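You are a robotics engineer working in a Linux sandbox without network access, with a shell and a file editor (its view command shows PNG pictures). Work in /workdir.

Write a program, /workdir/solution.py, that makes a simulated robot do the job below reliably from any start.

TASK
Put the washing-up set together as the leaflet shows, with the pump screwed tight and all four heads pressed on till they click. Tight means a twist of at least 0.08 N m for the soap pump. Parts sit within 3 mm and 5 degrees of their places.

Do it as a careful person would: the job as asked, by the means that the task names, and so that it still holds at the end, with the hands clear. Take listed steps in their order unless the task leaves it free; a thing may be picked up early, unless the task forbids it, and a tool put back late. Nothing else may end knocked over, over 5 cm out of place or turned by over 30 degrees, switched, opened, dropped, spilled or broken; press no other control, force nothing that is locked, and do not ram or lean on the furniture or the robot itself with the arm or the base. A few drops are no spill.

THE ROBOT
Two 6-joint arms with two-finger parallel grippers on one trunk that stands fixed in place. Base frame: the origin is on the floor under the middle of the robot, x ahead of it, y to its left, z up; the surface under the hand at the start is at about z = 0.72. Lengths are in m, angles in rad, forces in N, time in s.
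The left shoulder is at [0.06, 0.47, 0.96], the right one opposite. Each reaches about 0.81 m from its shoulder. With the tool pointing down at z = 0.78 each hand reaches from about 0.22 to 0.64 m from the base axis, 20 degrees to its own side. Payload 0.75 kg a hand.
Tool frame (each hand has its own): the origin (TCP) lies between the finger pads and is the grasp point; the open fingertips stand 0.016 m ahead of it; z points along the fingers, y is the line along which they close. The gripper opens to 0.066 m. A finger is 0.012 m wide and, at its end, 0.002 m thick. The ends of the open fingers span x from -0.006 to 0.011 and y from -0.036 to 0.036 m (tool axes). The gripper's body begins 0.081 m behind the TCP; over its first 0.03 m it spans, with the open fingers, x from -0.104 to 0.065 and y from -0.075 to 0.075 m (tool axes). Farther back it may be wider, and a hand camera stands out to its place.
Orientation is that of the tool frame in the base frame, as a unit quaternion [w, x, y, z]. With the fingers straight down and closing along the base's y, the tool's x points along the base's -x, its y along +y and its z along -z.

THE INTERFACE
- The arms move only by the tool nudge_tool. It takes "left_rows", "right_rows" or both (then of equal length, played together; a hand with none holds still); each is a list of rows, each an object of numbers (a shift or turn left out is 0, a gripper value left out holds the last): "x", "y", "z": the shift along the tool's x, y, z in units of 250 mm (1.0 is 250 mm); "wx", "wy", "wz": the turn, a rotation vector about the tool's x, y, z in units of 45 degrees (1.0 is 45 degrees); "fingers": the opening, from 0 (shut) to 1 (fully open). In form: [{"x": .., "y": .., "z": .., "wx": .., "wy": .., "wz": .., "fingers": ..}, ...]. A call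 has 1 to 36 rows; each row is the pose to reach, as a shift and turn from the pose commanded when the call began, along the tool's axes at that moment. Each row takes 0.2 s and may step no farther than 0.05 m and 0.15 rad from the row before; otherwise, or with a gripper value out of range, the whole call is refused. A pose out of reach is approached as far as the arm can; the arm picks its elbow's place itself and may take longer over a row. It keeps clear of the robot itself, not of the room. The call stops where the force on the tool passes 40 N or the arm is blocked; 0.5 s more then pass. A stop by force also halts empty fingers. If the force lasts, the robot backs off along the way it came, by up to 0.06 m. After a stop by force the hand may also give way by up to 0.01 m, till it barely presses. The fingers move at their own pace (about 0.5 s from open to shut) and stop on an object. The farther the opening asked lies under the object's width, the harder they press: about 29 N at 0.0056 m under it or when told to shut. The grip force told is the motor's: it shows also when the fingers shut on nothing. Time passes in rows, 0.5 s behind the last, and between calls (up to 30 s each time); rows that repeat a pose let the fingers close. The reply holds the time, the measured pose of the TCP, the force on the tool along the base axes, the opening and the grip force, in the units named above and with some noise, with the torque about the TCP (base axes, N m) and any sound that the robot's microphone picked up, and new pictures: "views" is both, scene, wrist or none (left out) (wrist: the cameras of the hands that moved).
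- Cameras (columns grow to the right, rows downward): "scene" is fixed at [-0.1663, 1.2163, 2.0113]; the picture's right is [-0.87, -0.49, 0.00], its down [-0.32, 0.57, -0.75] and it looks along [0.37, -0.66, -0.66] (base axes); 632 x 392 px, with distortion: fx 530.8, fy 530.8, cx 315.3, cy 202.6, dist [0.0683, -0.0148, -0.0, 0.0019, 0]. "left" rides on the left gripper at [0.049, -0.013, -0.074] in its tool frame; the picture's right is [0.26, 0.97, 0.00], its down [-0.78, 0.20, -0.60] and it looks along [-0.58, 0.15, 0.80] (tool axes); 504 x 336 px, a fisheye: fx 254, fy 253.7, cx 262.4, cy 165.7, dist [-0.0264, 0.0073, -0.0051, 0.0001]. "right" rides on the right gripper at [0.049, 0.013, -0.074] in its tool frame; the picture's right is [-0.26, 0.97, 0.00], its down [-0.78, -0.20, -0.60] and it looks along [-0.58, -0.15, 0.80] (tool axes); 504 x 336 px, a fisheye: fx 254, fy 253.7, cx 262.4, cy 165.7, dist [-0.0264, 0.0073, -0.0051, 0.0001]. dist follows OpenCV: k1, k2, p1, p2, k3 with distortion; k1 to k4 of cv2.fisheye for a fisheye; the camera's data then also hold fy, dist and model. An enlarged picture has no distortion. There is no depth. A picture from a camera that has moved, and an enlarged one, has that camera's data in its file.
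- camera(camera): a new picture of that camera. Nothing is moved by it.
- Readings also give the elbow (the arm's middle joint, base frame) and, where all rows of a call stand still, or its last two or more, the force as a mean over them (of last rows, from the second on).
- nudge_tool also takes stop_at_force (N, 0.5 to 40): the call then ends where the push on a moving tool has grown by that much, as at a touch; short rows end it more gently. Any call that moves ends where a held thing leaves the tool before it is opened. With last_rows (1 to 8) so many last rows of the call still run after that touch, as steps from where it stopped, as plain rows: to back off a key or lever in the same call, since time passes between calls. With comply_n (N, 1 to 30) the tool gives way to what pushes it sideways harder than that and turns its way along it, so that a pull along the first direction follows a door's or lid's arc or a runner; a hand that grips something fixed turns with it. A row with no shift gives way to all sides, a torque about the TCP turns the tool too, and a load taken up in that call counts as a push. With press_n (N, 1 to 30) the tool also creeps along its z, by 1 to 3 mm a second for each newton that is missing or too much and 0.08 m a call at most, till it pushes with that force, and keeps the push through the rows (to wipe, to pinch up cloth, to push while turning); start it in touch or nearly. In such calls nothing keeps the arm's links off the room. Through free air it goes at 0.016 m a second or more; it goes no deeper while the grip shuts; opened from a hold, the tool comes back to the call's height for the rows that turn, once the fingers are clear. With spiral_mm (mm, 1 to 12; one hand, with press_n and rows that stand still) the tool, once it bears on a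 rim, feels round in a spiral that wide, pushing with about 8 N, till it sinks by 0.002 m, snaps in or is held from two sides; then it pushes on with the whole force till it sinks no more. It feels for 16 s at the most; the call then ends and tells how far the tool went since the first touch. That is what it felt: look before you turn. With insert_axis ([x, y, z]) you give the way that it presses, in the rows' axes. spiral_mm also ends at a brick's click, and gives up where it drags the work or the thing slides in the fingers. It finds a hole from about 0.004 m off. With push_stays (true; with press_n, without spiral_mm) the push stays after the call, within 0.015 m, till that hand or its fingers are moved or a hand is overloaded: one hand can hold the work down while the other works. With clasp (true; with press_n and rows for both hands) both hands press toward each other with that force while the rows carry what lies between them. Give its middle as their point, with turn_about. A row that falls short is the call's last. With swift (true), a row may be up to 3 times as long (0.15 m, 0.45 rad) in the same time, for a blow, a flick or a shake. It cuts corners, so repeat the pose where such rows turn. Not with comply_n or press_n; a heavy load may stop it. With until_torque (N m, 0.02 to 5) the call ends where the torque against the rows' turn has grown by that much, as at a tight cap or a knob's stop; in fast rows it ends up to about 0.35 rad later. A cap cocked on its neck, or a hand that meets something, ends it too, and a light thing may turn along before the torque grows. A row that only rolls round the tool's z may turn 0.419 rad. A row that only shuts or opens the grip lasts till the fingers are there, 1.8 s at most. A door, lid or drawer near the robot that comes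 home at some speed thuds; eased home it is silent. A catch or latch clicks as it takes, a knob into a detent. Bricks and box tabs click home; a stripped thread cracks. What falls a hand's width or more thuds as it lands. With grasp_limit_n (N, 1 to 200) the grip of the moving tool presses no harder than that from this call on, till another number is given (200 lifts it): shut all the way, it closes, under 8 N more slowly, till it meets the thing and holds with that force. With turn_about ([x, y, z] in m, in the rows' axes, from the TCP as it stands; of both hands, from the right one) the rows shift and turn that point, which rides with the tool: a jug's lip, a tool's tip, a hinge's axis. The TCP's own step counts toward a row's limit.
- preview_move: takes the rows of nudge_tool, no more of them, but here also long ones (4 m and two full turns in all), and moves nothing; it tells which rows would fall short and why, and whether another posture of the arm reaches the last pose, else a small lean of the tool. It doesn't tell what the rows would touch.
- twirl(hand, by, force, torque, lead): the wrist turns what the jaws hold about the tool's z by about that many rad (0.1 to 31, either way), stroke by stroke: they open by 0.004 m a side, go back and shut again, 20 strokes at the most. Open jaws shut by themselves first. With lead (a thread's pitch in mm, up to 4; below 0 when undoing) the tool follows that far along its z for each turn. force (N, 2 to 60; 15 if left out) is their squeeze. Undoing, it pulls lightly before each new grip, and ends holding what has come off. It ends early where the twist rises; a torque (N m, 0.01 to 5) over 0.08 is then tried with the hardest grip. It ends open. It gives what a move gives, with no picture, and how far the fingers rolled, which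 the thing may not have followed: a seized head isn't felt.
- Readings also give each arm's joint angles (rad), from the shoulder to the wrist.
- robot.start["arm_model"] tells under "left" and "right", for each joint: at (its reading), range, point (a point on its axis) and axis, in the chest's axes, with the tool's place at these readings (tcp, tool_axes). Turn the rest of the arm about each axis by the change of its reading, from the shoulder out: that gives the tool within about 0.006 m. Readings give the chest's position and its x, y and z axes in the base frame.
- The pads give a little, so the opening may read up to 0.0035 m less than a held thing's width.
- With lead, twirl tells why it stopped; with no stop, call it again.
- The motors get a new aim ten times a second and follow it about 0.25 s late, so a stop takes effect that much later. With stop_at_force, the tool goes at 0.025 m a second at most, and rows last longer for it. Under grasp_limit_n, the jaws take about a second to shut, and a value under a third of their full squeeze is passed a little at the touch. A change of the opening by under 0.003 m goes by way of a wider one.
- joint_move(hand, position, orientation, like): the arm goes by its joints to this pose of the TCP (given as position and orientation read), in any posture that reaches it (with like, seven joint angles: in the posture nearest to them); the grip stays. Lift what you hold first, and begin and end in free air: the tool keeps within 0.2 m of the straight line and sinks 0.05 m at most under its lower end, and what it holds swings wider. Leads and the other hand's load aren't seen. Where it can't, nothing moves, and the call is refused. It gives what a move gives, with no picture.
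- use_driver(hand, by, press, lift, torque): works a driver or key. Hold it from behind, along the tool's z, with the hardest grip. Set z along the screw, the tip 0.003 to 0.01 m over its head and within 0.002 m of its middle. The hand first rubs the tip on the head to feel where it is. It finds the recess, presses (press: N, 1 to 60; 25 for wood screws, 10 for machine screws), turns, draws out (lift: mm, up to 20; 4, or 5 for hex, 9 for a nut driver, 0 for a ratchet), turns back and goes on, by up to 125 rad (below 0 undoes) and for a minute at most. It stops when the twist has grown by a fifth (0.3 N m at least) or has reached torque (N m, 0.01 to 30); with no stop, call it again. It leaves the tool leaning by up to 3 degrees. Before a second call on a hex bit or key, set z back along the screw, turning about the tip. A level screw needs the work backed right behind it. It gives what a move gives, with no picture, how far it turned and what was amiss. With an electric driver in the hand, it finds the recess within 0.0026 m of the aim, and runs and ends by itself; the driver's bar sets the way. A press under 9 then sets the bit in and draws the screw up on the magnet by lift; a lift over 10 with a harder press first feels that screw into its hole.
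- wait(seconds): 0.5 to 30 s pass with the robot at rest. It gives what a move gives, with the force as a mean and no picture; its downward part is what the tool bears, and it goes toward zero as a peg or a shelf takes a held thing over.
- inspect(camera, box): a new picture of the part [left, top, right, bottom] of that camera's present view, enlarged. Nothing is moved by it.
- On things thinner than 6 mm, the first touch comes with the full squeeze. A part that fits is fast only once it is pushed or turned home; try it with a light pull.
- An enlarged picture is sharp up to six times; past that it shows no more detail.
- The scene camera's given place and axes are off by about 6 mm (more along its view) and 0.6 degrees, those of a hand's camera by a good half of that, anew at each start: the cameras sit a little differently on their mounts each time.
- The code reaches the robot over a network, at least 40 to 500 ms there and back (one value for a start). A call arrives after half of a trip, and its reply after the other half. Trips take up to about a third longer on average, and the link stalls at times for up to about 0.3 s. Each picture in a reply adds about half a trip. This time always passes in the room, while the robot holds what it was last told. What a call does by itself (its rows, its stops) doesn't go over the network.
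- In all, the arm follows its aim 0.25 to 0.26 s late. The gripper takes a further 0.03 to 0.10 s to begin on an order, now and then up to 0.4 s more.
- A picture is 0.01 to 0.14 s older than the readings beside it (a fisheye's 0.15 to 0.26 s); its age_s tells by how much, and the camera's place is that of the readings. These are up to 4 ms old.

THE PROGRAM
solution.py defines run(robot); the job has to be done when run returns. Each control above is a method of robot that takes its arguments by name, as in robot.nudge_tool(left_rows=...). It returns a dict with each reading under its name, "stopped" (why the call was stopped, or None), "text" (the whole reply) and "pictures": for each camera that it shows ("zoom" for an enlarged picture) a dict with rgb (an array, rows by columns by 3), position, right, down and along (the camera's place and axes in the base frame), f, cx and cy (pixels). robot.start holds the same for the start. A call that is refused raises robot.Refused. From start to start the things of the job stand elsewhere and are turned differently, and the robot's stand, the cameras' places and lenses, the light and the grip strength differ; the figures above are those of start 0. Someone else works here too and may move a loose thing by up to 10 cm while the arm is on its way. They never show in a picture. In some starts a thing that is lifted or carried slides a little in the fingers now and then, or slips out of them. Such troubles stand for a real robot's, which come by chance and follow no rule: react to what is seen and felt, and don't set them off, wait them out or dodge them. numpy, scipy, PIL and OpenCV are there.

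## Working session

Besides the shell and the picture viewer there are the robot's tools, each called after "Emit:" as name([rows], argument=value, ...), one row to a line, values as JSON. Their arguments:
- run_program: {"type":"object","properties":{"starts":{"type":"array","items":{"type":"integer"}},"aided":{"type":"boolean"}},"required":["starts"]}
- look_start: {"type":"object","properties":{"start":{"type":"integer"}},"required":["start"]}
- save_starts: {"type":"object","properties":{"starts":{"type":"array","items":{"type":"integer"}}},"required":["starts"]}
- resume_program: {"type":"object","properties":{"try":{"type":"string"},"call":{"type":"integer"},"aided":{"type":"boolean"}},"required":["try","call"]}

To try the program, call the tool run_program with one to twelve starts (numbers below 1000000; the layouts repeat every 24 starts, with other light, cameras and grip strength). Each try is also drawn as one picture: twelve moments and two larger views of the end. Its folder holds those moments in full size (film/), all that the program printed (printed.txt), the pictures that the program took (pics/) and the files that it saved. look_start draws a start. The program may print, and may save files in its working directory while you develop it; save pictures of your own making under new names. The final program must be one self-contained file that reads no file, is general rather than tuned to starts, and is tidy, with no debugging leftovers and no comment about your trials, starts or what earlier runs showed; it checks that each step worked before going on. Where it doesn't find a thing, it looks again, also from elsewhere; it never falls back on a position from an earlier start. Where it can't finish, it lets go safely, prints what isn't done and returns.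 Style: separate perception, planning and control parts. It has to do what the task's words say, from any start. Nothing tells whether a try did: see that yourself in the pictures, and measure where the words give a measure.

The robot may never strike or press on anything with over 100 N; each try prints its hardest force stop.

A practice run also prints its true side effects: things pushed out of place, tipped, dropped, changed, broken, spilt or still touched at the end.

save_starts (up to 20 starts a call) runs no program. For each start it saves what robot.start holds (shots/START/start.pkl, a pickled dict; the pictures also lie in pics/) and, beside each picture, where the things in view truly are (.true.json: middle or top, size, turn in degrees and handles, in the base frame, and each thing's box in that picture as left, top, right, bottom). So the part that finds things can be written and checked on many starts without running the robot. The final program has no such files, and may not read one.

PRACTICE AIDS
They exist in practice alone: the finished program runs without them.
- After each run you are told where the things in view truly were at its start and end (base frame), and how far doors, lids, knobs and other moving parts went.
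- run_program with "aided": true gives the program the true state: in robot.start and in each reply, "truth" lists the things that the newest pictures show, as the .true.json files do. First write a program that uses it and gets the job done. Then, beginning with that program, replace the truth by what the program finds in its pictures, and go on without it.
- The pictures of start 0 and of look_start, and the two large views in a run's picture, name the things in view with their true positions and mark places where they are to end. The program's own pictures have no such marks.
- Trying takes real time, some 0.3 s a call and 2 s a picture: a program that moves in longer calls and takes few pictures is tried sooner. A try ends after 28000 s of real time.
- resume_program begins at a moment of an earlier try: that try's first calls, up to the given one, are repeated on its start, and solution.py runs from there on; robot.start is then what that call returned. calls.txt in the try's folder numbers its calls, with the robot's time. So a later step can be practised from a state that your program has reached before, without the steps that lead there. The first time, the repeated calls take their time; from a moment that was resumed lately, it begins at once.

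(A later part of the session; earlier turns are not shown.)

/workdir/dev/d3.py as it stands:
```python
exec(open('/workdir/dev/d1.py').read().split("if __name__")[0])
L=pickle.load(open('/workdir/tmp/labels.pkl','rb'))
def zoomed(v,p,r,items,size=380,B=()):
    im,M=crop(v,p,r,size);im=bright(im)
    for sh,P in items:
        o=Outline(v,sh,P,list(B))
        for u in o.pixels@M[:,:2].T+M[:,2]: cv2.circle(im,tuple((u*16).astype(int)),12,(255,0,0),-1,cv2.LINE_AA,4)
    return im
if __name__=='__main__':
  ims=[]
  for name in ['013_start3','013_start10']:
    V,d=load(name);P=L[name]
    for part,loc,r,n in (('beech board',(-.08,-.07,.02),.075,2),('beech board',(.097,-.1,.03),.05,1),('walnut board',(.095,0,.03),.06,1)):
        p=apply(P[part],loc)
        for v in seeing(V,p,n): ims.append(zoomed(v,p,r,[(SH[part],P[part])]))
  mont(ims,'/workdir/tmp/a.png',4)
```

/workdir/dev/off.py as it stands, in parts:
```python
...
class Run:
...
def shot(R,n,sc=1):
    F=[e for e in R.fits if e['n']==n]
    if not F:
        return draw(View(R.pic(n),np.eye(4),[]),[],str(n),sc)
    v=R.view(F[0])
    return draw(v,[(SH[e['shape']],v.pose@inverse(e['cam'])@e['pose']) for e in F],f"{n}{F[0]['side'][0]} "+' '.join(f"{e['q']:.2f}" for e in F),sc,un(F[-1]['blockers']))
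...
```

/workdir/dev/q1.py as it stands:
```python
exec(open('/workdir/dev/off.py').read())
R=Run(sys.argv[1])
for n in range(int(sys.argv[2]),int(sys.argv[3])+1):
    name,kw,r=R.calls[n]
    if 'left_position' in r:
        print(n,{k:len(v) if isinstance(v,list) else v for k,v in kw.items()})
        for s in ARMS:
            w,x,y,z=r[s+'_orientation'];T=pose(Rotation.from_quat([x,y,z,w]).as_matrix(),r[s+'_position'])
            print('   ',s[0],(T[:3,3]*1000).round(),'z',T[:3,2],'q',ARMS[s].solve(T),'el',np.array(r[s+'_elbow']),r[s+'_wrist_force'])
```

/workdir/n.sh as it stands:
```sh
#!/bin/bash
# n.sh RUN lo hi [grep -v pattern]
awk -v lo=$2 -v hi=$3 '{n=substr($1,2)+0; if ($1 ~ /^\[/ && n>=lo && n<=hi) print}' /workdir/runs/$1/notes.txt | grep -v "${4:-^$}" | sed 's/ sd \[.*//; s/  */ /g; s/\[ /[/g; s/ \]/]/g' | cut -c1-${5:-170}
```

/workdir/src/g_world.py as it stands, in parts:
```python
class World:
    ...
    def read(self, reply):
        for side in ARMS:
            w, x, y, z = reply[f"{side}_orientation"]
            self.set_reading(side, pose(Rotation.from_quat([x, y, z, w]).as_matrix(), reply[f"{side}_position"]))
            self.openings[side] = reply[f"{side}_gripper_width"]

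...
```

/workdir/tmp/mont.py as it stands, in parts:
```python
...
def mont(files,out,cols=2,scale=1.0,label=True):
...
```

```bash
cd /workdir && grep "FIND" runs/028_start9/notes.txt | sed 's/  */ /g' | cut -c1-120 | head -32; ls tmp/*.pkl; head -30 dev/p1.py | cut -c1-200; python - <<'E'
import cv2,sys
exec(open('/workdir/dev/off.py').read())
R=Run('028_start9');R2=Run('028_start13');R3=Run('028_start17')
L=[n for n in R.shots if n<34 and R.calls[n][1]['camera']=='left']
mont([shot(R,n) for n in L]+[shot(R,208)]+[shot(R2,n) for n in (165,167)],'/workdir/tmp/a.png',5,.5)
E
```

```text
[33] FIND stand 11 0.66 [462 -68 716] tilt 3 yaw 7 true-err [-12. 3. -4.] tilt 0 yaw 6.0
[33] FIND stand 11 0.59 [472 -51 721] tilt 3 yaw 4 true-err [-2. 19. 2.] tilt 0 yaw 6.0
[65] FIND walnut board 0.44 [ 599 -358 719] tilt 0 yaw -0
[65] FIND beech board 0.43 [602 241 719] tilt 0 yaw -1
[65] FIND dispenser 22 0.62 [355 125 720] tilt 0 yaw 35 true-err [ 1. -3. -0.] tilt 0 yaw -145.0
[65] FIND blue block 22 0.86 [429 263 734] tilt 90 yaw 83 true-err [ 3. -3. 0.] tilt 90 yaw -52.0
[65] FIND pink block 22 0.77 [589 303 729] tilt 0 yaw 28 true-err [ 3. -3. 1.] tilt 0 yaw 28.0
[65] FIND divider 1 22 0.7 [496 172 728] tilt 2 yaw 90 true-err [ 2. -3. -1.] tilt 4 yaw -90.0
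[65] FIND divider 2 22 0.53 [557 172 729] tilt 4 yaw 90 true-err [ 2. -3. -1.] tilt 4 yaw -90.0
[65] FIND holder 22 0.47 [200 298 749] tilt 89 yaw 90 true-err [-587. 50. -8.] tilt 6 yaw -18.0
[65] FIND teal handle 22 0.68 [ 695 -438 728] tilt 0 yaw 5 true-err [-0. -3. -0.] tilt 0 yaw -90.0
[65] FIND purple handle 22 0.64 [ 694 -358 730] tilt 0 yaw -3 true-err [-1. -3. 1.] tilt 0 yaw -90.0
[65] FIND purple head 22 0.76 [ 653 -525 719] tilt 0 yaw -2 true-err [-1. -3. -1.] tilt 0 yaw -144.0
[65] FIND orange handle 22 0.32 [ 729 -481 739] tilt 90 yaw -90 true-err [ -22. -206. -45.] tilt 0 yaw -90.0
[65] FIND teal head 22 0.64 [ 601 -344 729] tilt 0 yaw -0 true-err [-1. -3. 0.] tilt 0 yaw 30.0
[65] FIND orange head 22 0.66 [ 439 -278 721] tilt 0 yaw -0 true-err [-1. -3. 2.] tilt 0 yaw 8.0
[65] FIND pump head 22 0.64 [419 57 719] tilt 0 yaw 92 true-err [ 2. -3. -1.] tilt 0 yaw 91.0
[65] FIND pump 22 0.59 [706 410 744] tilt 90 yaw -32 true-err [ 3. -3. 0.] tilt 90 yaw -32.0
[69] FIND orange handle 2 0.29 [ 544 -497 729] tilt 90 yaw 90 true-err [ -95. -222. -55.] tilt 0 yaw -90.0
[77] FIND orange handle 4 0.23 [ 666 -358 729] tilt 0 yaw -4 true-err [-29. -83. 1.] tilt 0 yaw -90.0
[111] FIND orange handle 22 0.56 [ 694 -279 730] tilt 0 yaw 1 true-err [-1. -4. 1.] tilt 0 yaw -90.0
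[116] FIND orange handle 2 0.62 [ 695 -277 730] tilt 0 yaw 2 true-err [-0. -2. 2.] tilt 0 yaw -90.0
[120] FIND stand 2 0.6 [474 -74 720] tilt 0 yaw 5 true-err [ 0. -3. 1.] tilt 0 yaw 6.0
[125] FIND dispenser 2 0.6 [355 126 720] tilt 0 yaw 34 true-err [ 1. -2. 1.] tilt 0 yaw -145.0
[153] FIND pump head 2 0.43 [419 58 720] tilt 1 yaw 92 true-err [ 1. -2. -0.] tilt 0 yaw 91.0
[204] FIND stand 2 0.67 [332 21 720] tilt 0 yaw 26 true-err [-2. -3. 1.] tilt 0 yaw 27.0
[208] FIND holder 2 0.29 [150 253 770] tilt 108 yaw -90 true-err [-578. 5. 2.] tilt 6 yaw -18.0
[218] FIND stand 2 0.67 [332 21 720] tilt 0 yaw 26 true-err [-2. -3. 1.] tilt 0 yaw 27.0
[228] FIND stand 2 0.7 [332 21 720] tilt 0 yaw 26 true-err [-2. -3. 1.] tilt 0 yaw 27.0
[238] FIND stand 2 0.69 [332 21 720] tilt 0 yaw 26 true-err [-2. -3. 1.] tilt 0 yaw 27.0
[248] FIND stand 2 0.67 [333 21 720] tilt 0 yaw 26 true-err [-1. -3. 1.] tilt 0 yaw 27.0
[258] FIND stand 2 0.69 [333 21 720] tilt 0 yaw 26 true-err [-1. -3. 1.] tilt 0 yaw 27.0
tmp/feats.pkl
tmp/kin.pkl
tmp/labels.pkl
tmp/log.pkl
tmp/mounts.pkl
tmp/press.pkl
tmp/surveys.pkl
"plan whole jobs on labelled layouts"
exec(open('/workdir/dev/d3.py').read().split("\nif __name__")[0])
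def desc(st): 
    T=st.at@st.grasp.hold;p=apply(st.grasp.hold,PINCH_POINT)/MM
    return f"{st.side[0]} z{p[2]:.0f} a{angle_between(st.grasp.hold[:3,2],-UP)/DEG:.0f} t{angle_between(T[:3,2],-UP)/DEG:.0f}"
def go(w,part,goals,rise,exact,**k):
    t=time.time();P=GraspPlanner(w,part,goals,rise,exact,**k);a=P.picking()
    if a.cost==np.inf: return f"{part.name}: NONE",goals[0]
    b=P.placing(a.side,a.grasp);c=P.passing(a.side,a.grasp,b.cost);s=desc(a)
    if c.side: b=P.placing(c.side,c.grasp);s+=' >>'
    return (f"{part.name}: {a.cost:.1f} {s} > {desc(b)} {time.time()-t:.0f}s" if a.cost>1.3 or not exact else ''),b.at
for name in list(D)[int(sys.argv[1])::2]:
    w=World(Run(name).calls[0][2]);t0=time.time()
    for k,P in L[name].items(): w.put(PART[k],P,spread(1,1))
    g=plan_stand(w);out=[];print(name,w.pose(STAND)[:2,3],'->',g,round(stand_cost(w,g),1))
    for part in in_stands_way(w,g,LOOSE,28*MM):
        s,at=go(w,part,free_places(w,part,stand_way(w,g)),.03,False);out.append('['+s+']');w.put(part,at,spread(1,1))
    w.put(STAND,stand_way(w,g)[-1],spread(1,1))
    for seat in LEAFLET:
        s,at=go(w,seat.part,[w.seated_pose(seat)],(seat.depth+10)*MM,True);out.append(s);w.put(seat.part,w.seated_pose(seat),spread(1,1))
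    print('   ',' | '.join(o for o in out if o),round(time.time()-t0),flush=True)
```

View /workdir/tmp/a.png

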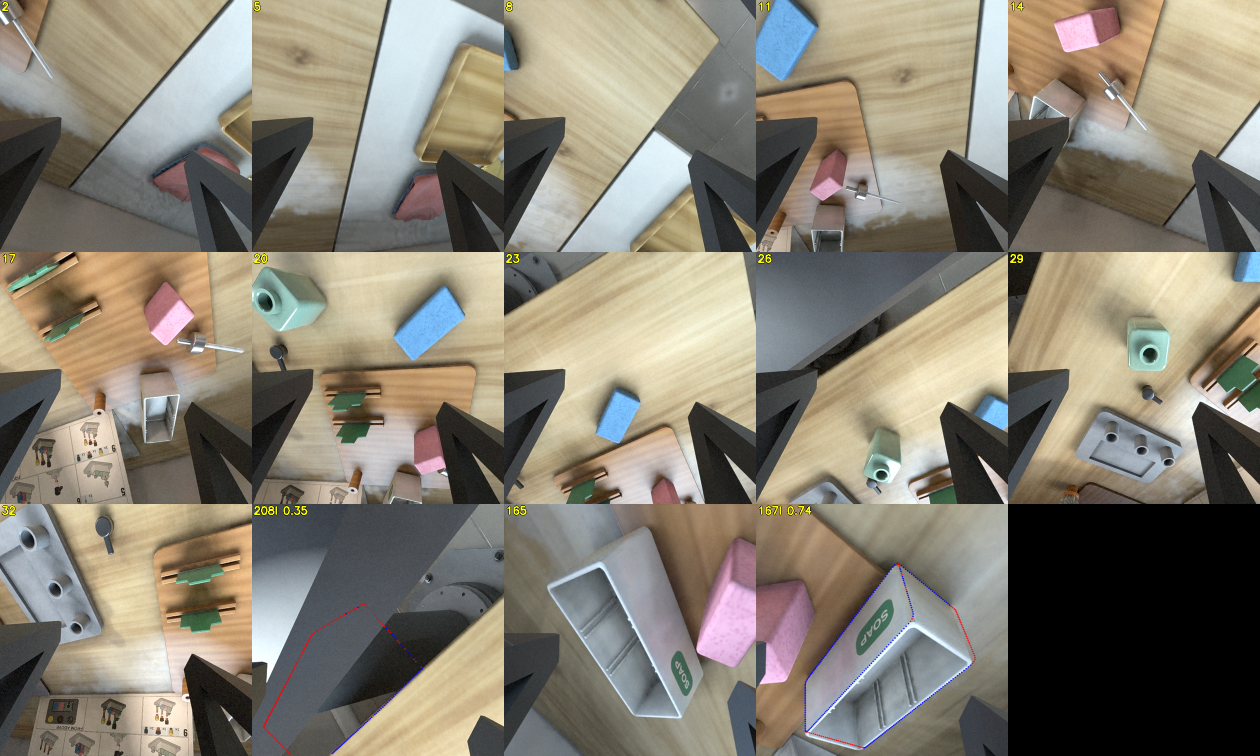

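```bash
cd /workdir && python dev/q1.py 028_start13 154 156 | cut -c1-150;  python dev/q1.py 028_start9 213 213 | cut -c1-150; python dev/q1.py 028_start9 223 223 | cut -c1-150; head -c 1500 dev/q3.py; echo; echo ----; head -c 1200 dev/q4.py; echo ---; cat dev/d3.py | cut -c1-220 | head -40
```

```text
154 {'right_rows': 11}
    l [ 401.  401. 1103.] z [ 0.17 -0.04 -0.98] q [ 0.2  -0.15  1.61  0.    1.51  0.01] el [0.07 0.47 1.27] [2.1, -0.5, -0.8]
    r [299.  20. 767.] z [ 0.42  0.21 -0.88] q [ 1.24  0.75  1.54 -0.64  0.59  1.24] el [ 0.14 -0.24  1.14] [9.6, 10.4, -9.7]
156 {'right_rows': 6}
    l [ 401.  401. 1103.] z [ 0.17 -0.04 -0.98] q [ 0.2  -0.15  1.61  0.    1.51  0.01] el [0.07 0.47 1.27] [2.0, -1.0, 0.0]
    r [292.  20. 767.] z [ 0.42  0.21 -0.88] q [ 1.25  0.74  1.55 -0.65  0.59  1.27] el [ 0.14 -0.24  1.14] [9.8, 9.6, -8.1]
213 {'left_rows': 18}
    l [109. 401. 984.] z [-0.09 -0.45 -0.89] q [-0.29 -1.05  2.62  0.43  1.79 -1.31] el [-0.16  0.41  1.16] [4.8, -1.9, 6.5]
    r [ 401. -398. 1108.] z [ 0.19  0.06 -0.98] q [ 0.2  -0.16  1.6   0.02  1.5  -0.01] el [ 0.07 -0.47  1.27] [3.6, 1.6, 1.4]
223 {'left_rows': 12}
    l [174. 455. 927.] z [-0.06 -0.68 -0.73] q [-0.76 -0.4   2.64  0.47  1.52 -2.08] el [0.02 0.43 1.26] [8.7, 13.0, 16.8]
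    r [ 400. -398. 1109.] z [ 0.19  0.06 -0.98] q [ 0.2  -0.16  1.61  0.02  1.5  -0.01] el [ 0.07 -0.47  1.27] [1.4, -0.2, 0.5]
exec(open('/workdir/dev/off.py').read())
ims=[]
for rn in runs('020_*'):
    R=Run(rn)
    for name in ('divider 1','divider 2'):
        F=[e for e in R.fits if e['name']==name][:4]
        for e in F[1:4]: ims.append(shot(R,e['n']))
import inspect;print(inspect.signature(mont))
rows=[np.hstack([cv2.resize(i,(300,300),interpolation=cv2.INTER_AREA) for i in ims[k:k+6]]) for k in range(0,24,6)]
cv2.imwrite('/workdir/tmp/a.png',np.vstack(rows))

----
exec(open('/workdir/dev/off.py').read())
ims=[]
for rn in runs('020_*')+runs('019_*'):
    R=Run(rn)
    for name in ('divider 1','divider 2'):
        F=[e for e in R.fits if e['name']==name][:4]
        for e in F[1:2]:
            v=R.view(e);B=un(e['blockers']);sh=PART[name].shape
            fs=[Matcher([v],sh,e['guess'],e['cov']+k*spread(2,3),B).fit() for k in (0,1)]
            for f in fs: ims.append(draw(v,[(sh,f.pose)],'%d q%.2f c%.2f'%(e['n'],f.quality,colour_agreement([(v,B)],sh,f.pose)[0]),1,B))
ims=ims[:24]
rows=[np.hstack([cv2.resize(i,(280,280),interpolation=cv2.INTER_AREA) for i in ims[k:k+6]]) for k in range(0,len(ims)//6*6,6)]
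cv2.imwrite('/workdir/tmp/a.png',np.vstack(rows))
---
exec(open('/workdir/dev/d1.py').read().split("if __name__")[0])
L=pickle.load(open('/workdir/tmp/labels.pkl','rb'))
def zoomed(v,p,r,items,size=380,B=()):
    im,M=crop(v,p,r,size);im=bright(im)
    for sh,P in items:
        o=Outline(v,sh,P,list(B))
        for u in o.pixels@M[:,:2].T+M[:,2]: cv2.circle(im,tuple((u*16).astype(int)),12,(255,0,0),-1,cv2.LINE_AA,4)
    return im
if __name__=='__main__':
  ims=[]
  for name in ['013_start3','013_start10']:
    V,d=load(name);P=L[name]
    for part,loc,r,n in (('beech board',(-.08,-.07,.02),.075,2),('beech board',(.097,-.1,.03),.05,1),('walnut board',(.095,0,.03),.06,1)):
        p=apply(P[part],loc)
        for v in seeing(V,p,n): ims.append(zoomed(v,p,r,[(SH[part],P[part])]))
  mont(ims,'/workdir/tmp/a.png',4)
```

```bash
cd /workdir && grep "TROUBLE\|TEXT\|HANDOVER\|PLAN holder\|FIND holder" runs/028_start17/notes.txt | sed 's/  */ /g' | cut -c1-150 | head -12; ./n.sh 028_start17 630 672 "view" 130 | sed -n '/STATE pink/,$p' | head -60
```

```text
[65] FIND holder 22 0.47 [387 171 752] tilt 89 yaw -71 true-err [ 1. -6. 1.] tilt 0 yaw 110.0
[74] FIND holder 2 0.41 [329 151 752] tilt 91 yaw 110 true-err [ 1. -5. 0.] tilt 0 yaw 110.0
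[74] PLAN holder aside none
[74] PLAN holder aside none
[74] TROUBLE the holder cannot be gripped where it lies
[78] FIND holder 2 0.48 [358 161 720] tilt 0 yaw 110 true-err [ 1. -6. 0.] tilt 0 yaw 110.0
[78] PLAN holder aside 0.0 l p[ 0 0 46] a0 t0
[137] FIND holder 2 0.5 [574 449 722] tilt 0 yaw 180 true-err [ 7. -9. 2.] tilt 0 yaw -180.0
[137] PLAN holder exact 0.4 l p[ 0 0 46] a0 t1
[325] TEXT nudge_tool stopped in row 2 (left hand): the held thing left the tool; the commanded pose is now the measured one ['stopped in row 2 (left 
[325] TROUBLE a move ended early: stopped in row 2 (left hand): the held thing left the tool; the commanded pose is now the measured one
[576] TEXT nudge_tool None ['heard: snap']
[631] STATE pink block cpu 133 real 961
[632] ROUTE left 41 0.14
[637] FIND pink block 2 0.83 [712 305 736] tilt 90 yaw -94 true-err [4. -12. 2.] tilt 90 yaw 179.0
[637] see l pink block q 0.94 sur 0.08 d [-0.08 -0.2 -0.23 0.27 -0.22 0.16]
[637] PLAN pink block exact 2.9 l p[0 0 72] a50 t40
[639] see l pink block q 0.42 sur 9.63 d [11.44 13.18 6.82 -0.61 -1.67 -0.35]
[640] line l miss [0.91 -1.73 -2.17] [0.1 0.1 -0.2] z 778.55 F [-12.6, 3.6, 4.9]
[641] line l miss [-0.67 -1.91 -0.24] [0.1 0.1 -0.3] z 776.62 F [-11.1, 4.4, 5.2]
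[641] lower to 29.72 h 29.66 lat [-0.63 -1.92 -0.28]
[642] line l miss [-0.85 0.58 -0.48] [-0.1 -0.4 0.1] z 776.64 F [-14.0, 4.6, 2.7]
[643] line l miss [1.35 0.45 0.72] [-0.2 -0.1 0.2] z 765.55 F [-13.5, 3.3, 5.3]
[644] line l miss [-0.72 2.37 -0.] [0.1 0.4 0.3] z 756.77 F [-15.6, 5.0, 5.0]
[645] line l miss [-1.03 -1.36 -0.57] [0.1 -0.1 -0.5] z 754.86 F [-15.2, 5.0, 4.2]
[645] lower to 0.0 h -0.11 lat [-0.96 -1.37 -0.65]
[646] see l pink block q 0.52 sur 18.04 d [4.48 5.32 4.53 -0.06 5.74 -0.71]
[647] line l miss [-0.37 -0.37 1.02] [-0.4 0.1 -0.2] z 756.96 F [-18.9, 4.9, 4.2]
[648] grip left 0.0 -> 0.0 23.0
[648] TROUBLE the fingers did not get hold of the pink block
[649] grip left 54.0 -> 54.0 0.0
[650] line l miss [0.92 -1.15 1.71] [0.2 -0.3 -0.2] z 790.21 F [18.0, -3.2, -6.8]
[651] STATE stand cpu 136 real 985
[655] FIND stand 2 0.66 [341 31 720] tilt 0 yaw -34 true-err [-1. -6. 1.] tilt 0 yaw -34.0
[655] see l stand q 0.84 sur 0.14 d [0.07 0.01 0.07 0.02 0.02 0.02]
[659] FIND pink block 2 0.61 [848 298 735] tilt 90 yaw -155 true-err [5. -14. 1.] tilt 90 yaw -145.0
[659] see l pink block q 0.93 sur 0.17 d [-0.31 0.4 0.36 0.1 0.01 0.]
[659] PLAN pink block exact none
[659] PLAN pink block aside none
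[659] PLAN pink block aside none
[659] TROUBLE the pink block cannot be gripped where it lies
[660] STATE stand cpu 144 real 1008
[664] FIND stand 2 0.66 [341 31 720] tilt 0 yaw -34 true-err [-1. -6. 1.] tilt 0 yaw -34.0
[664] see l stand q 0.86 sur 0.07 d [0.27 -0.08 0.03 0.02 0.02 0.]
[668] FIND pink block 2 0.68 [846 300 736] tilt 90 yaw -128 true-err [3. -13. 2.] tilt 90 yaw -145.0
[668] see l pink block q 0.9 sur 0.53 d [0.37 -0.75 -0.59 -0.4 0.23 -0.21]
[668] PLAN pink block exact none
[668] PLAN pink block aside none
[668] PLAN pink block aside none
[668] TROUBLE the pink block cannot be gripped where it lies
[669] STATE stand cpu 151 real 1029
```

```bash
cd /workdir && ls && wc -l src/*.py && cat build.sh && cat n.sh && cat dev/hooks.py dev/x6.py dev/x7.py
```

```text
build.sh
dev
n.sh
pics
rep.py
runs
shots
show.py
solution.py
src
start0
tmp
   125 src/a_geometry.py
   128 src/b_shape.py
   224 src/c_parts.py
    83 src/d_arm.py
    96 src/e_belief.py
   277 src/f_vision.py
   228 src/g_world.py
   154 src/h_finding.py
   236 src/i_routes.py
   239 src/j_grasps.py
   195 src/k_motion.py
   160 src/l_scout.py
   138 src/m_hands.py
   170 src/n_fitting.py
   230 src/o_job.py
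  2683 total
#!/bin/bash
# build.sh [experiment file]: with an argument, a logged development build
cd /workdir
if [ -z "$1" ]; then cat src/*.py > solution.py; else cat src/*.py | sed 's/^def run(robot)/def main(robot)/' | cat - dev/harness.py "$@" > solution.py; fi
python -c "import solution" && wc -l solution.py
#!/bin/bash
# n.sh RUN lo hi [grep -v pattern]
awk -v lo=$2 -v hi=$3 '{n=substr($1,2)+0; if ($1 ~ /^\[/ && n>=lo && n<=hi) print}' /workdir/runs/$1/notes.txt | grep -v "${4:-^$}" | sed 's/ sd \[.*//; s/  */ /g; s/\[ /[/g; s/ \]/]/g' | cut -c1-${5:-170}
def hook(cls, name, after=None, before=None):
    f = getattr(cls, name)
    def g(self, *a, **k):
        if before: before(self, *a, **k)
        r = f(self, *a, **k)
        if after: after(self, r, *a, **k)
        return r
    setattr(cls, name, g)
def desc(st):
    if not st.side: return 'none'
    T = st.at @ st.grasp.hold; p = apply(st.grasp.hold, PINCH_POINT) / MM
    return f"{st.cost:.1f} {st.side[0]} p{p.round().astype(int)} a{angle_between(st.grasp.hold[:3,2],-UP)/DEG:.0f} t{angle_between(T[:3,2],-UP)/DEG:.0f}"
def pdesc(P): return 'None' if P is None else f"{(P[:3,3]/MM).round().astype(int)} tilt {angle_between(P[:3,2],UP)/DEG:.0f} yaw {yaw_of(P)/DEG:.0f}"
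def terr(part, P):
    l = REC.truth.get(TRUE_NAMES[part.name])
    if not l or P is None: return ''
    c = apply(P, part.shape.corners); c = (c.min(0) + c.max(0)) / 2
    t = min(l, key=lambda t: norm(c - t['centre']))
    return f"true-err {((c - t['centre'])/MM).round()} tilt {t.get('tilt')} yaw {t.get('yaw')}"
hook(Finder, 'find', lambda s, r, part, *a, **k: (note('FIND', part.name, len(s.views), r[1], pdesc(r[0]), terr(part, r[0])), LOG.append(('find', REC.n, part.name, r, [(v.n, v.pose, named(v.hands)) for v in s.views], named(s.world.shapes())))))
hook(Eyes, 'shoot', lambda s, r, *a: setattr(r, 'n', REC.n))
hook(Finder, 'find_board', lambda s, r, part: note('FIND', part.name, r[1], pdesc(r[0])))
hook(GraspPlanner, 'picking', lambda s, r, *a, **k: note('PLAN', s.part.name, 'exact' if s.exact else 'aside', desc(r)))
hook(Hands, 'hand_over', before=lambda s, g, st: note('HANDOVER', desc(st)))
hook(Motion, 'grip', lambda s, r, side, o, *a, **k: note(' grip', side, o / MM, '->', s.world.openings[side] / MM, s.reply[side + '_grasp_force']))
hook(Motion, 'line', lambda s, r, side, goal, *a, **k: note('   line', side[0], 'miss', s.miss(side, goal, PINCH_POINT) / MM, (twist_between(s.world.tool(side), goal)[3:] / DEG).round(1), 'z', s.world.tool(side)[2, 3] / MM, 'F', s.reply[side + '_wrist_force']))
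hook(Motion, 'advance', lambda s, r, t, to, step: note(' lower to' if r else ' CAUGHT to', to / MM, 'h', s.height(t) / MM, 'lat', s.miss(t.side, t.at(s.height(t)), t.point) / MM))
def mis(w, seat):
    at = w.pose(seat.part); g = seat.part.nearest_like(w.seated_pose(seat), at); R = w.pose(STAND)[:3, :3]
    return ((w.middle(seat.part) - apply(g, seat.part.shape.middle)) @ R / MM).round(1), (twist_between(g, at)[3:] @ R / DEG).round(1)
def save_state(job, tag):
    w = job.world
    st = dict(n=REC.n, nodes={k: vars(v) for k, v in w.belief.nodes.items()}, cov=w.belief.covariance, known=[p.name for p in w.known], held={s: p.name for s, p in w.held.items()},
              servos={s: vars(v) for s, v in job.motion.servos.items()}, offsets=job.eyes.offsets, grasps={s: vars(g) for s, g in job.hands.grasps.items()}, joints=dict(w.joints))
    LOG.append(('state', tag, copy.deepcopy(st))); note('STATE', tag, 'cpu', round(time.process_time()), 'real', round(time.time() - T0))
def restore(robot, run, tag):
    L = pickle.load(open(f'/workdir/runs/{run}/log.pkl', 'rb')); st = [e[2] for e in L if e[0] == 'state' and e[1] == tag][0]
    robot.start = dict(robot.start); robot.start['pictures'] = {k: dict(p, rgb=np.zeros((336, 504, 3), np.uint8)) for k, p in L[0][4]['pictures'].items()}
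    LOG[:] = [L[0]]
    last = [e for e in L if e[0] == 'call' and e[1] <= st['n'] and 'left_position' in e[4]][-1][4]
    robot.start.update({k: v for k, v in last.items() if k != 'pictures'})
    job = Job(robot); w = job.world
    w.belief.nodes = {k: Node(**v) for k, v in st['nodes'].items()}; w.belief.covariance = st['cov']; P = {p.name: p for p in THINGS}
    w.known = {P[k] for k in st['known']}; w.held = {s: P[k] for s, k in st['held'].items()}; job.eyes.offsets = st['offsets']; w.joints = st['joints']
    for s, v in st['servos'].items(): vars(job.motion.servos[s]).update(v)
    job.hands.grasps = {s: Grasp(**g) for s, g in st['grasps'].items()}; robot.n = st['n']
    return job
hook(Job, 'verify', lambda s, r, seat: note('FITTED', seat.part.name, *mis(s.world, seat)))
hook(Job, 'tighten', lambda s, r, seat: note('TIGHT', *mis(s.world, seat), *mis(s.world, LEAFLET[3])), lambda s, seat: save_state(s, 'tighten'))
hook(Job, 'complete', before=lambda s, seat: save_state(s, seat.part.name))
hook(Job, 'bring_stand_near', before=lambda s: save_state(s, 'stand'))
hook(Motion, 'swing', lambda s, r, side, q: note('   swing', q[5], 'lag', wrap(q - s.world.joints[side])[5] * ARMS[side].sign / DEG, 'M', s.reply[side + '_moment'][2], s.world.tool(side)[:3, 3] / MM, s.reply[side + '_wrist_force']))
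hook(Fitter, '_press', lambda s, r, *a: note('PRESSED'))
hook(Trouble, '__init__', lambda s, r, *a: note('TROUBLE', *a))
_plan_route = plan_route
def plan_route(*a):
    t = time.process_time(); r = _plan_route(*a); t = time.process_time() - t
    if r is None or t > 1 or len(r) > 40: note('ROUTE', a[2], None if r is None else len(r), t)
    return r
_plan_view = plan_view
def plan_view(world, relief, side, points, *a):
    r = _plan_view(world, relief, side, points, *a)
    if r is None: note('VIEW none')
    elif world.held:
        t = points.mean(axis=0); d = t - (r @ world.mount(side))[:3, 3]
        note('  view', side[0], 'head', round(wrap(np.arctan2(d[1], d[0]) - heading_from(side, t)) / DEG), 'pitch', round(angle_between(d, -UP) / DEG), 'd', norm(d), 'room', round(room_between_arms(world, side, r) / MM), ARMS[side].solve(r))
    return r
hook(Scout, 'check', lambda s, r, seat: note('CHECK', seat.part.name, r, *mis(s.world, seat)))
hook(Fitter, 'adjust', before=lambda s, side, seat: note('ADJUST', seat.part.name))
hook(Screwer, '_stroke', lambda s, r, *a: note('STROKE', *r))
hook(Job, 'finish', before=lambda s: save_state(s, 'end'))
_st = Screwer._stroke
def _stroke(self, side, squeeze):
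    r = _st(self, side, squeeze)
    if r:
        m = self.motion
        m.grip(side, 0, 6, grasp_limit_n=200)
        for k in range(8):
            q = m.servos[side].wanted.copy(); q[5] += 0.02 * ARMS[side].sign
            m.swing(side, q)
    return r
Screwer._stroke = _stroke
def main(robot):
    job = restore(robot, '020_start0', 'blue block'); w = job.world
    w.settle(LEAFLET[3]); w.settle(LEAFLET[4], 10.5 * MM)
    job.attempt(job.tighten, LEAFLET[4], tries=1); job.attempt(job.set_right, LEAFLET[3], tries=1)
    for seat in LEAFLET[5:8]: job.complete(seat)
    job.finish()
```

```bash
cd /workdir && cat src/j_grasps.py
```

```text
@dataclass
class Grasp:
    hold: np.ndarray        # the tool's pose in the part's frame
    width: float
    back: float             # how far the tool has to back off to be clear of the part
    cost: float
    firm: bool
    spare: float = 14 * MM  # by how much the fingers open wider than the part

    @property
    def opening(self):
        return min(self.width + self.spare, FULL_OPENING)

    @property
    def parting(self):
        return min(self.width + 8 * MM, FULL_OPENING)

    def at(self, hold):
        return replace(self, hold=hold)


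@lru_cache(None)
def grasps_of(part):
    grasps = []
    for pinch in part.pinches:
        between = pose(rot_z(pinch.turn * DEG), np.array([pinch.x, pinch.y, pinch.height]) * MM)
        for angle, roll in itertools.product(range(pinch.angles[0], pinch.angles[1] + 1, 10), (0, np.pi)):
            hold = between @ pose(rot_y(np.pi + angle * DEG) @ rot_z(roll)) @ shift(*-PINCH_POINT)
            points = apply(inverse(hold), part.spots[0])
            near = (np.abs(points[:, 0]) < 20 * MM) & (np.abs(points[:, 1]) < 40 * MM)
            grasps.append(Grasp(hold, pinch.width * MM, 38 * MM - points[near, 2].min(), pinch.cost, pinch.firm))
    return grasps


@lru_cache(None)
def makeshift_grasps_of(part):
    """Shallow and slanting pinches, for getting a part out of an awkward spot."""
    return [replace(grasp, hold=grasp.hold @ shift(*PINCH_POINT) @ pose(rot_x(slant * DEG)) @ shift(*-PINCH_POINT - 2 * MM * UP),
                    cost=grasp.cost + 1 + abs(slant) / 15, firm=False, spare=8 * MM)
            for grasp in grasps_of(part) for slant in ((0, -12, 12) if grasp.width < 50 * MM else (0,))]


def posture_cost(side, joints):
    """Stretched elbows, straight wrists and joints near their ends work badly."""
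    ease, q = ARMS[side].ease(joints), np.moveaxis(joints, -1, 0)
    shortfalls = (1.1 - q[2]) / 0.55, (0.6 - q[4]) / 0.4, (0.25 - ease) / 0.3
    cost = sum(np.maximum(s, 0) ** 2 for s in shortfalls) + 0.05 * q[3] ** 2 + 0.03 * q[5] ** 2
    return np.where(ease > 0.04, cost, np.inf)


@lru_cache(None)
def hand_cloud(side, millimetres):
    shapes = ARMS[side].hand_shapes(np.eye(4), millimetres * MM)
    return [apply(at, shape.scatter(500)[0]) for shape, at in shapes]


def hands_clear(giver, given, taken):
    """Whether both hands can be on the part, and can come and go along their own axes."""
    relative = inverse(given.hold) @ taken.hold
    if relative[2, 2] > 0.1 or norm(apply(relative, PINCH_POINT) - PINCH_POINT) < 15 * MM:
        return False
    own = hand_cloud(giver, round(given.width / MM)) + hand_cloud(giver, round(given.opening / MM))
    tree = cKDTree(np.vstack(own))
    return all(np.isinf(tree.query(apply(relative @ shift(z=-back), points), distance_upper_bound=room)[0]).all()
               for opening, back in ((taken.width, 0), (taken.opening, 0), (taken.opening, 15 * MM))
               for points, room in zip(hand_cloud(OTHER[giver], round(opening / MM)), (7 * MM, 7 * MM, 30 * MM)))


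MEETING_POSES = pose(Rotation.random(900, random_state=0).as_matrix(),
                     np.tile([(0.38, 0, 1.02), (0.36, 0.1, 1.02), (0.36, -0.1, 1.02)], (300, 1)))


@dataclass
class Step:
    """A planned move of one hand, with the cost of it and of all that follows."""
    cost: float = np.inf
    side: str = None
    grasp: Grasp = None
    at: np.ndarray = None   # the part's pose


def cheapest(steps):
    return min([Step(), *steps], key=lambda step: step.cost)


class GraspPlanner:
    """Finds how to bring a part to one of its goal poses: in one hand, or passed to the other."""

    PASSING = 1.3
    LIFT = 40 * MM

    def __init__(self, world, part, goals, rise, exact=True, grasps=grasps_of):
        self.world, self.part, self.rise, self.exact, self.grasps = world, part, rise, exact, grasps(part)
        self.relief = Relief(world, [part])
        self.goals = (np.reshape(goals, (-1, 1, 4, 4)) @ part.symmetries).reshape(-1, 4, 4)

    def _best(self, side, grasp, poses, rise, opening, tilt_cost=0.8):
        """The best of a part's poses for having it in this grasp there, coming from above or going up."""
        tools = poses @ grasp.hold
        cost = posture_cost(side, ARMS[side].solve(tools)) + np.where(tools[:, 2, 2] > 0.05, np.inf, 0)
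        some = np.argsort(cost)[:min(14, np.isfinite(cost).sum())]
        if not len(some):
            return Step()
        tools = tools[some]
        ways = np.stack([tools, tools @ shift(z=-grasp.back / 2), tools @ shift(z=-grasp.back), shift(z=rise) @ tools])
        room = Bulk(side, opening).room(self.relief, ways[:3]).min(axis=0)
        cost = (np.array([1, 0.01, 0.2, 0.3]) @ posture_cost(side, self.world.joints_for(side, ways))
                + np.where(room > 1 * MM, 2.5 * np.exp(-room / (3.5 * MM)), np.inf) + tilt_cost * (1 + tools[:, 2, 2]))
        return Step(cost.min(), side, grasp, poses[some[cost.argmin()]])

    def placing(self, side, grasp):
        if self.exact and not grasp.firm:
            return Step()
        return self._best(side, grasp, self.goals, self.rise, grasp.parting, 2.5 if self.exact else 0.8)

    @cached_property
    def placings(self):
        return {side: [self.placing(side, grasp) for grasp in self.grasps] for side in ARMS}

    def passing(self, giver, given, worst=np.inf):
        """How and where the other hand best takes the part over."""
        taker, best = OTHER[giver], Step(worst)
        symmetries = self.part.symmetries if self.part.fold else self.part.symmetries[::3]
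        tools = MEETING_POSES
        own = 0.5 * posture_cost(giver, ARMS[giver].solve(tools))
        tools, own = tools[own < 0.4], own[own < 0.4]
        for placing in sorted(self.placings[taker], key=lambda step: step.cost + (step.grasp.cost if step.grasp else 0)):
            onward = self.PASSING + placing.cost + (placing.grasp.cost if placing.grasp else 0)
            if not onward + 0.2 < best.cost:
                break
            for symmetry in symmetries:
                taken = placing.grasp.at(symmetry @ placing.grasp.hold)
                if hands_clear(giver, given, taken):
                    best = cheapest([best, self._meeting(giver, given, taken, tools, own + onward)])
        return best if best.side else Step()

    def _meeting(self, giver, given, taken, tools, cost):
        taker, poses = OTHER[giver], tools @ inverse(given.hold)
        others = poses @ taken.hold
        cost = cost + 0.3 * (1 + given.hold[:3, 2] @ taken.hold[:3, 2]) + sum(
            0.25 * posture_cost(side, ARMS[side].solve(at @ shift(z=-back)))
            for side, at, back in ((taker, others, 0), (taker, others, taken.back + 0.03), (giver, tools, given.back + 0.03)))
        for k in np.argsort(cost)[:8]:
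            if all(Bulk(side, FULL_OPENING).room(self.relief, at) > 25 * MM
                   and ARMS[side].ease(self.world.joints_for(side, at)) > 0.1
                   for side, at in ((giver, tools[k]), (taker, others[k]))) \
                    and room_between_arms(self.world, giver, tools[k], others[k], -11) > 0:
                return Step(cost[k], taker, taken, poses[k])
        return Step()

    def drawing(self, goal):
        """How best to take hold of the part for drawing it over the table to the goal."""
        picks = (self._best(side, grasp, self.goals, 0, grasp.opening) for side in ARMS for grasp in self.grasps)
        return cheapest(replace(pick, cost=pick.cost + posture_cost(pick.side, ARMS[pick.side].solve(goal @ pick.grasp.hold)))
                        for pick in picks if pick.side)

    def picking(self, lift=LIFT, may_pass=True):
        """How best to take the part from where it lies."""
        poses = self.world.pose(self.part) @ self.part.symmetries
        picks = [(self._best(side, grasp, poses, lift, grasp.opening), placing)
                 for side in ARMS for grasp, placing in zip(self.grasps, self.placings[side])]
        picks = sorted(((pick.cost + pick.grasp.cost, pick, placing) for pick, placing in picks if pick.cost < np.inf),
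                       key=lambda item: item[0])
        best = cheapest(Step(cost + placing.cost, pick.side, pick.grasp, pick.at) for cost, pick, placing in picks)
        for cost, pick, _ in picks[:24] if may_pass else ():
            passing = self.passing(pick.side, pick.grasp, best.cost - cost)
            best = cheapest([best, Step(cost + passing.cost, pick.side, pick.grasp, pick.at)])
        return best


def footprint_distance(at, part, points):
    """How far points lie beside the rectangle under an upright part."""
    beyond = np.abs(apply(inverse(at), points)[..., :2]) - part.shape.corners.max(axis=0)[:2]
    return norm(np.maximum(beyond, 0), axis=-1)


def stand_way(world, goal):
    """The stand's poses on a straight slide to a place."""
    at = world.pose(STAND)
    return [shift(*share * (goal - at[:2, 3])) @ at for share in np.linspace(0, 1, 8)]


def in_stands_way(world, goal, things, margin):
    way = stand_way(world, goal)
    found = []
    for part in things:
        if part in world.known:
            points = apply(world.pose(part), part.shape.edge_points[::5])
            distances = [footprint_distance(at, STAND, points).min() for at in way]
            if min(distances) < min(margin, distances[0] - 1 * MM) or distances[0] == 0 and part in LOOSE:
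                found.append(part)
    return found


def stand_cost(world, place):
    """How awkward the work would be with the stand at a place."""
    at = pose(world.pose(STAND)[:3, :3], (*place, TABLE))
    holder, sockets = (apply(at, np.array(points) * MM)[:, :2] for points in (
        [(-39, -27, 0), (28, -27, 0)], [(-65, 45, 0), (65, 45, 0)]))
    limits = (("left", holder, 0.535), ("right", holder, 0.6), ("left", sockets, 0.63), ("right", sockets, 0.59))
    return sum((max(norm(points - ARMS[side].shoulder[:2], axis=1).max() - most, 0) / 0.03) ** 2
               for side, points, most in limits)


def plan_stand(world):
    """Where to slide the stand so that both arms reach all its seats, and what that saves."""
    here = world.pose(STAND)[:2, 3]
    near_edge = here[0] - apply(world.pose(STAND), STAND.shape.corners)[:, 0].min()
    places = np.mgrid[BASE_FRONT + near_edge + 0.04:0.5:0.015, -0.12:0.12:0.015].reshape(2, -1).T
    costs = np.array([stand_cost(world, place) + 1.3 + 3 * norm(place - here) for place in places])
    best = stand_cost(world, here), here
    for k in np.argsort(costs):
        if costs[k] < best[0] and not in_stands_way(world, places[k], (BEECH, WALNUT), 12 * MM):
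            cost = costs[k] + 0.7 * len(in_stands_way(world, places[k], LOOSE, 28 * MM))
            best = min(best, (cost, places[k]), key=lambda item: item[0])
    return best[1]


def free_places(world, part, keep_clear, count=40):
    """Resting poses on open, level spots in easy reach of each arm, away from the given poses of the stand."""
    rest, relief = part.rests[0], Relief(world, [part])
    yaws = np.arange(0, 360 / (1 if rest[0] else part.fold or 12), 30) * DEG
    grid = np.mgrid[0.27:0.62:0.025, -0.55:0.56:0.025, 0:1].reshape(3, -1).T
    poses = (pose(place=grid)[:, None] @ [part.resting(rest, yaw, UP) for yaw in yaws]).reshape(-1, 4, 4)
    middle = part.shape.middle
    points = spread_points(poses, middle + 1.2 * (part.spots[0][::7] - middle))
    floor = world.floor(points)
    poses[:, 2, 3] += floor[:, 0] - TABLE
    room = relief.room(points * [1, 1, 0] + UP * (TABLE + BOARD_THICKNESS + 10 * MM), beside_only=True).min(axis=1)
    good = (room >= 12 * MM) & (np.ptp(floor, axis=1) == 0) & world.on_table(points, 0.03).all(axis=1)
    for at in keep_clear:
        good &= footprint_distance(at, STAND, points).min(axis=1) > 0.05
    chosen = []
    for arm in ARMS.values():
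        cost = np.abs(norm((points.mean(axis=1) - arm.shoulder)[:, :2], axis=1) - 0.46) + 0.1 * np.abs(poses[:, 1, 3]) - 3 * room
        chosen += [k for k in np.argsort(cost) if good[k]][:count * len(yaws) // 12]
    return poses[chosen]
```

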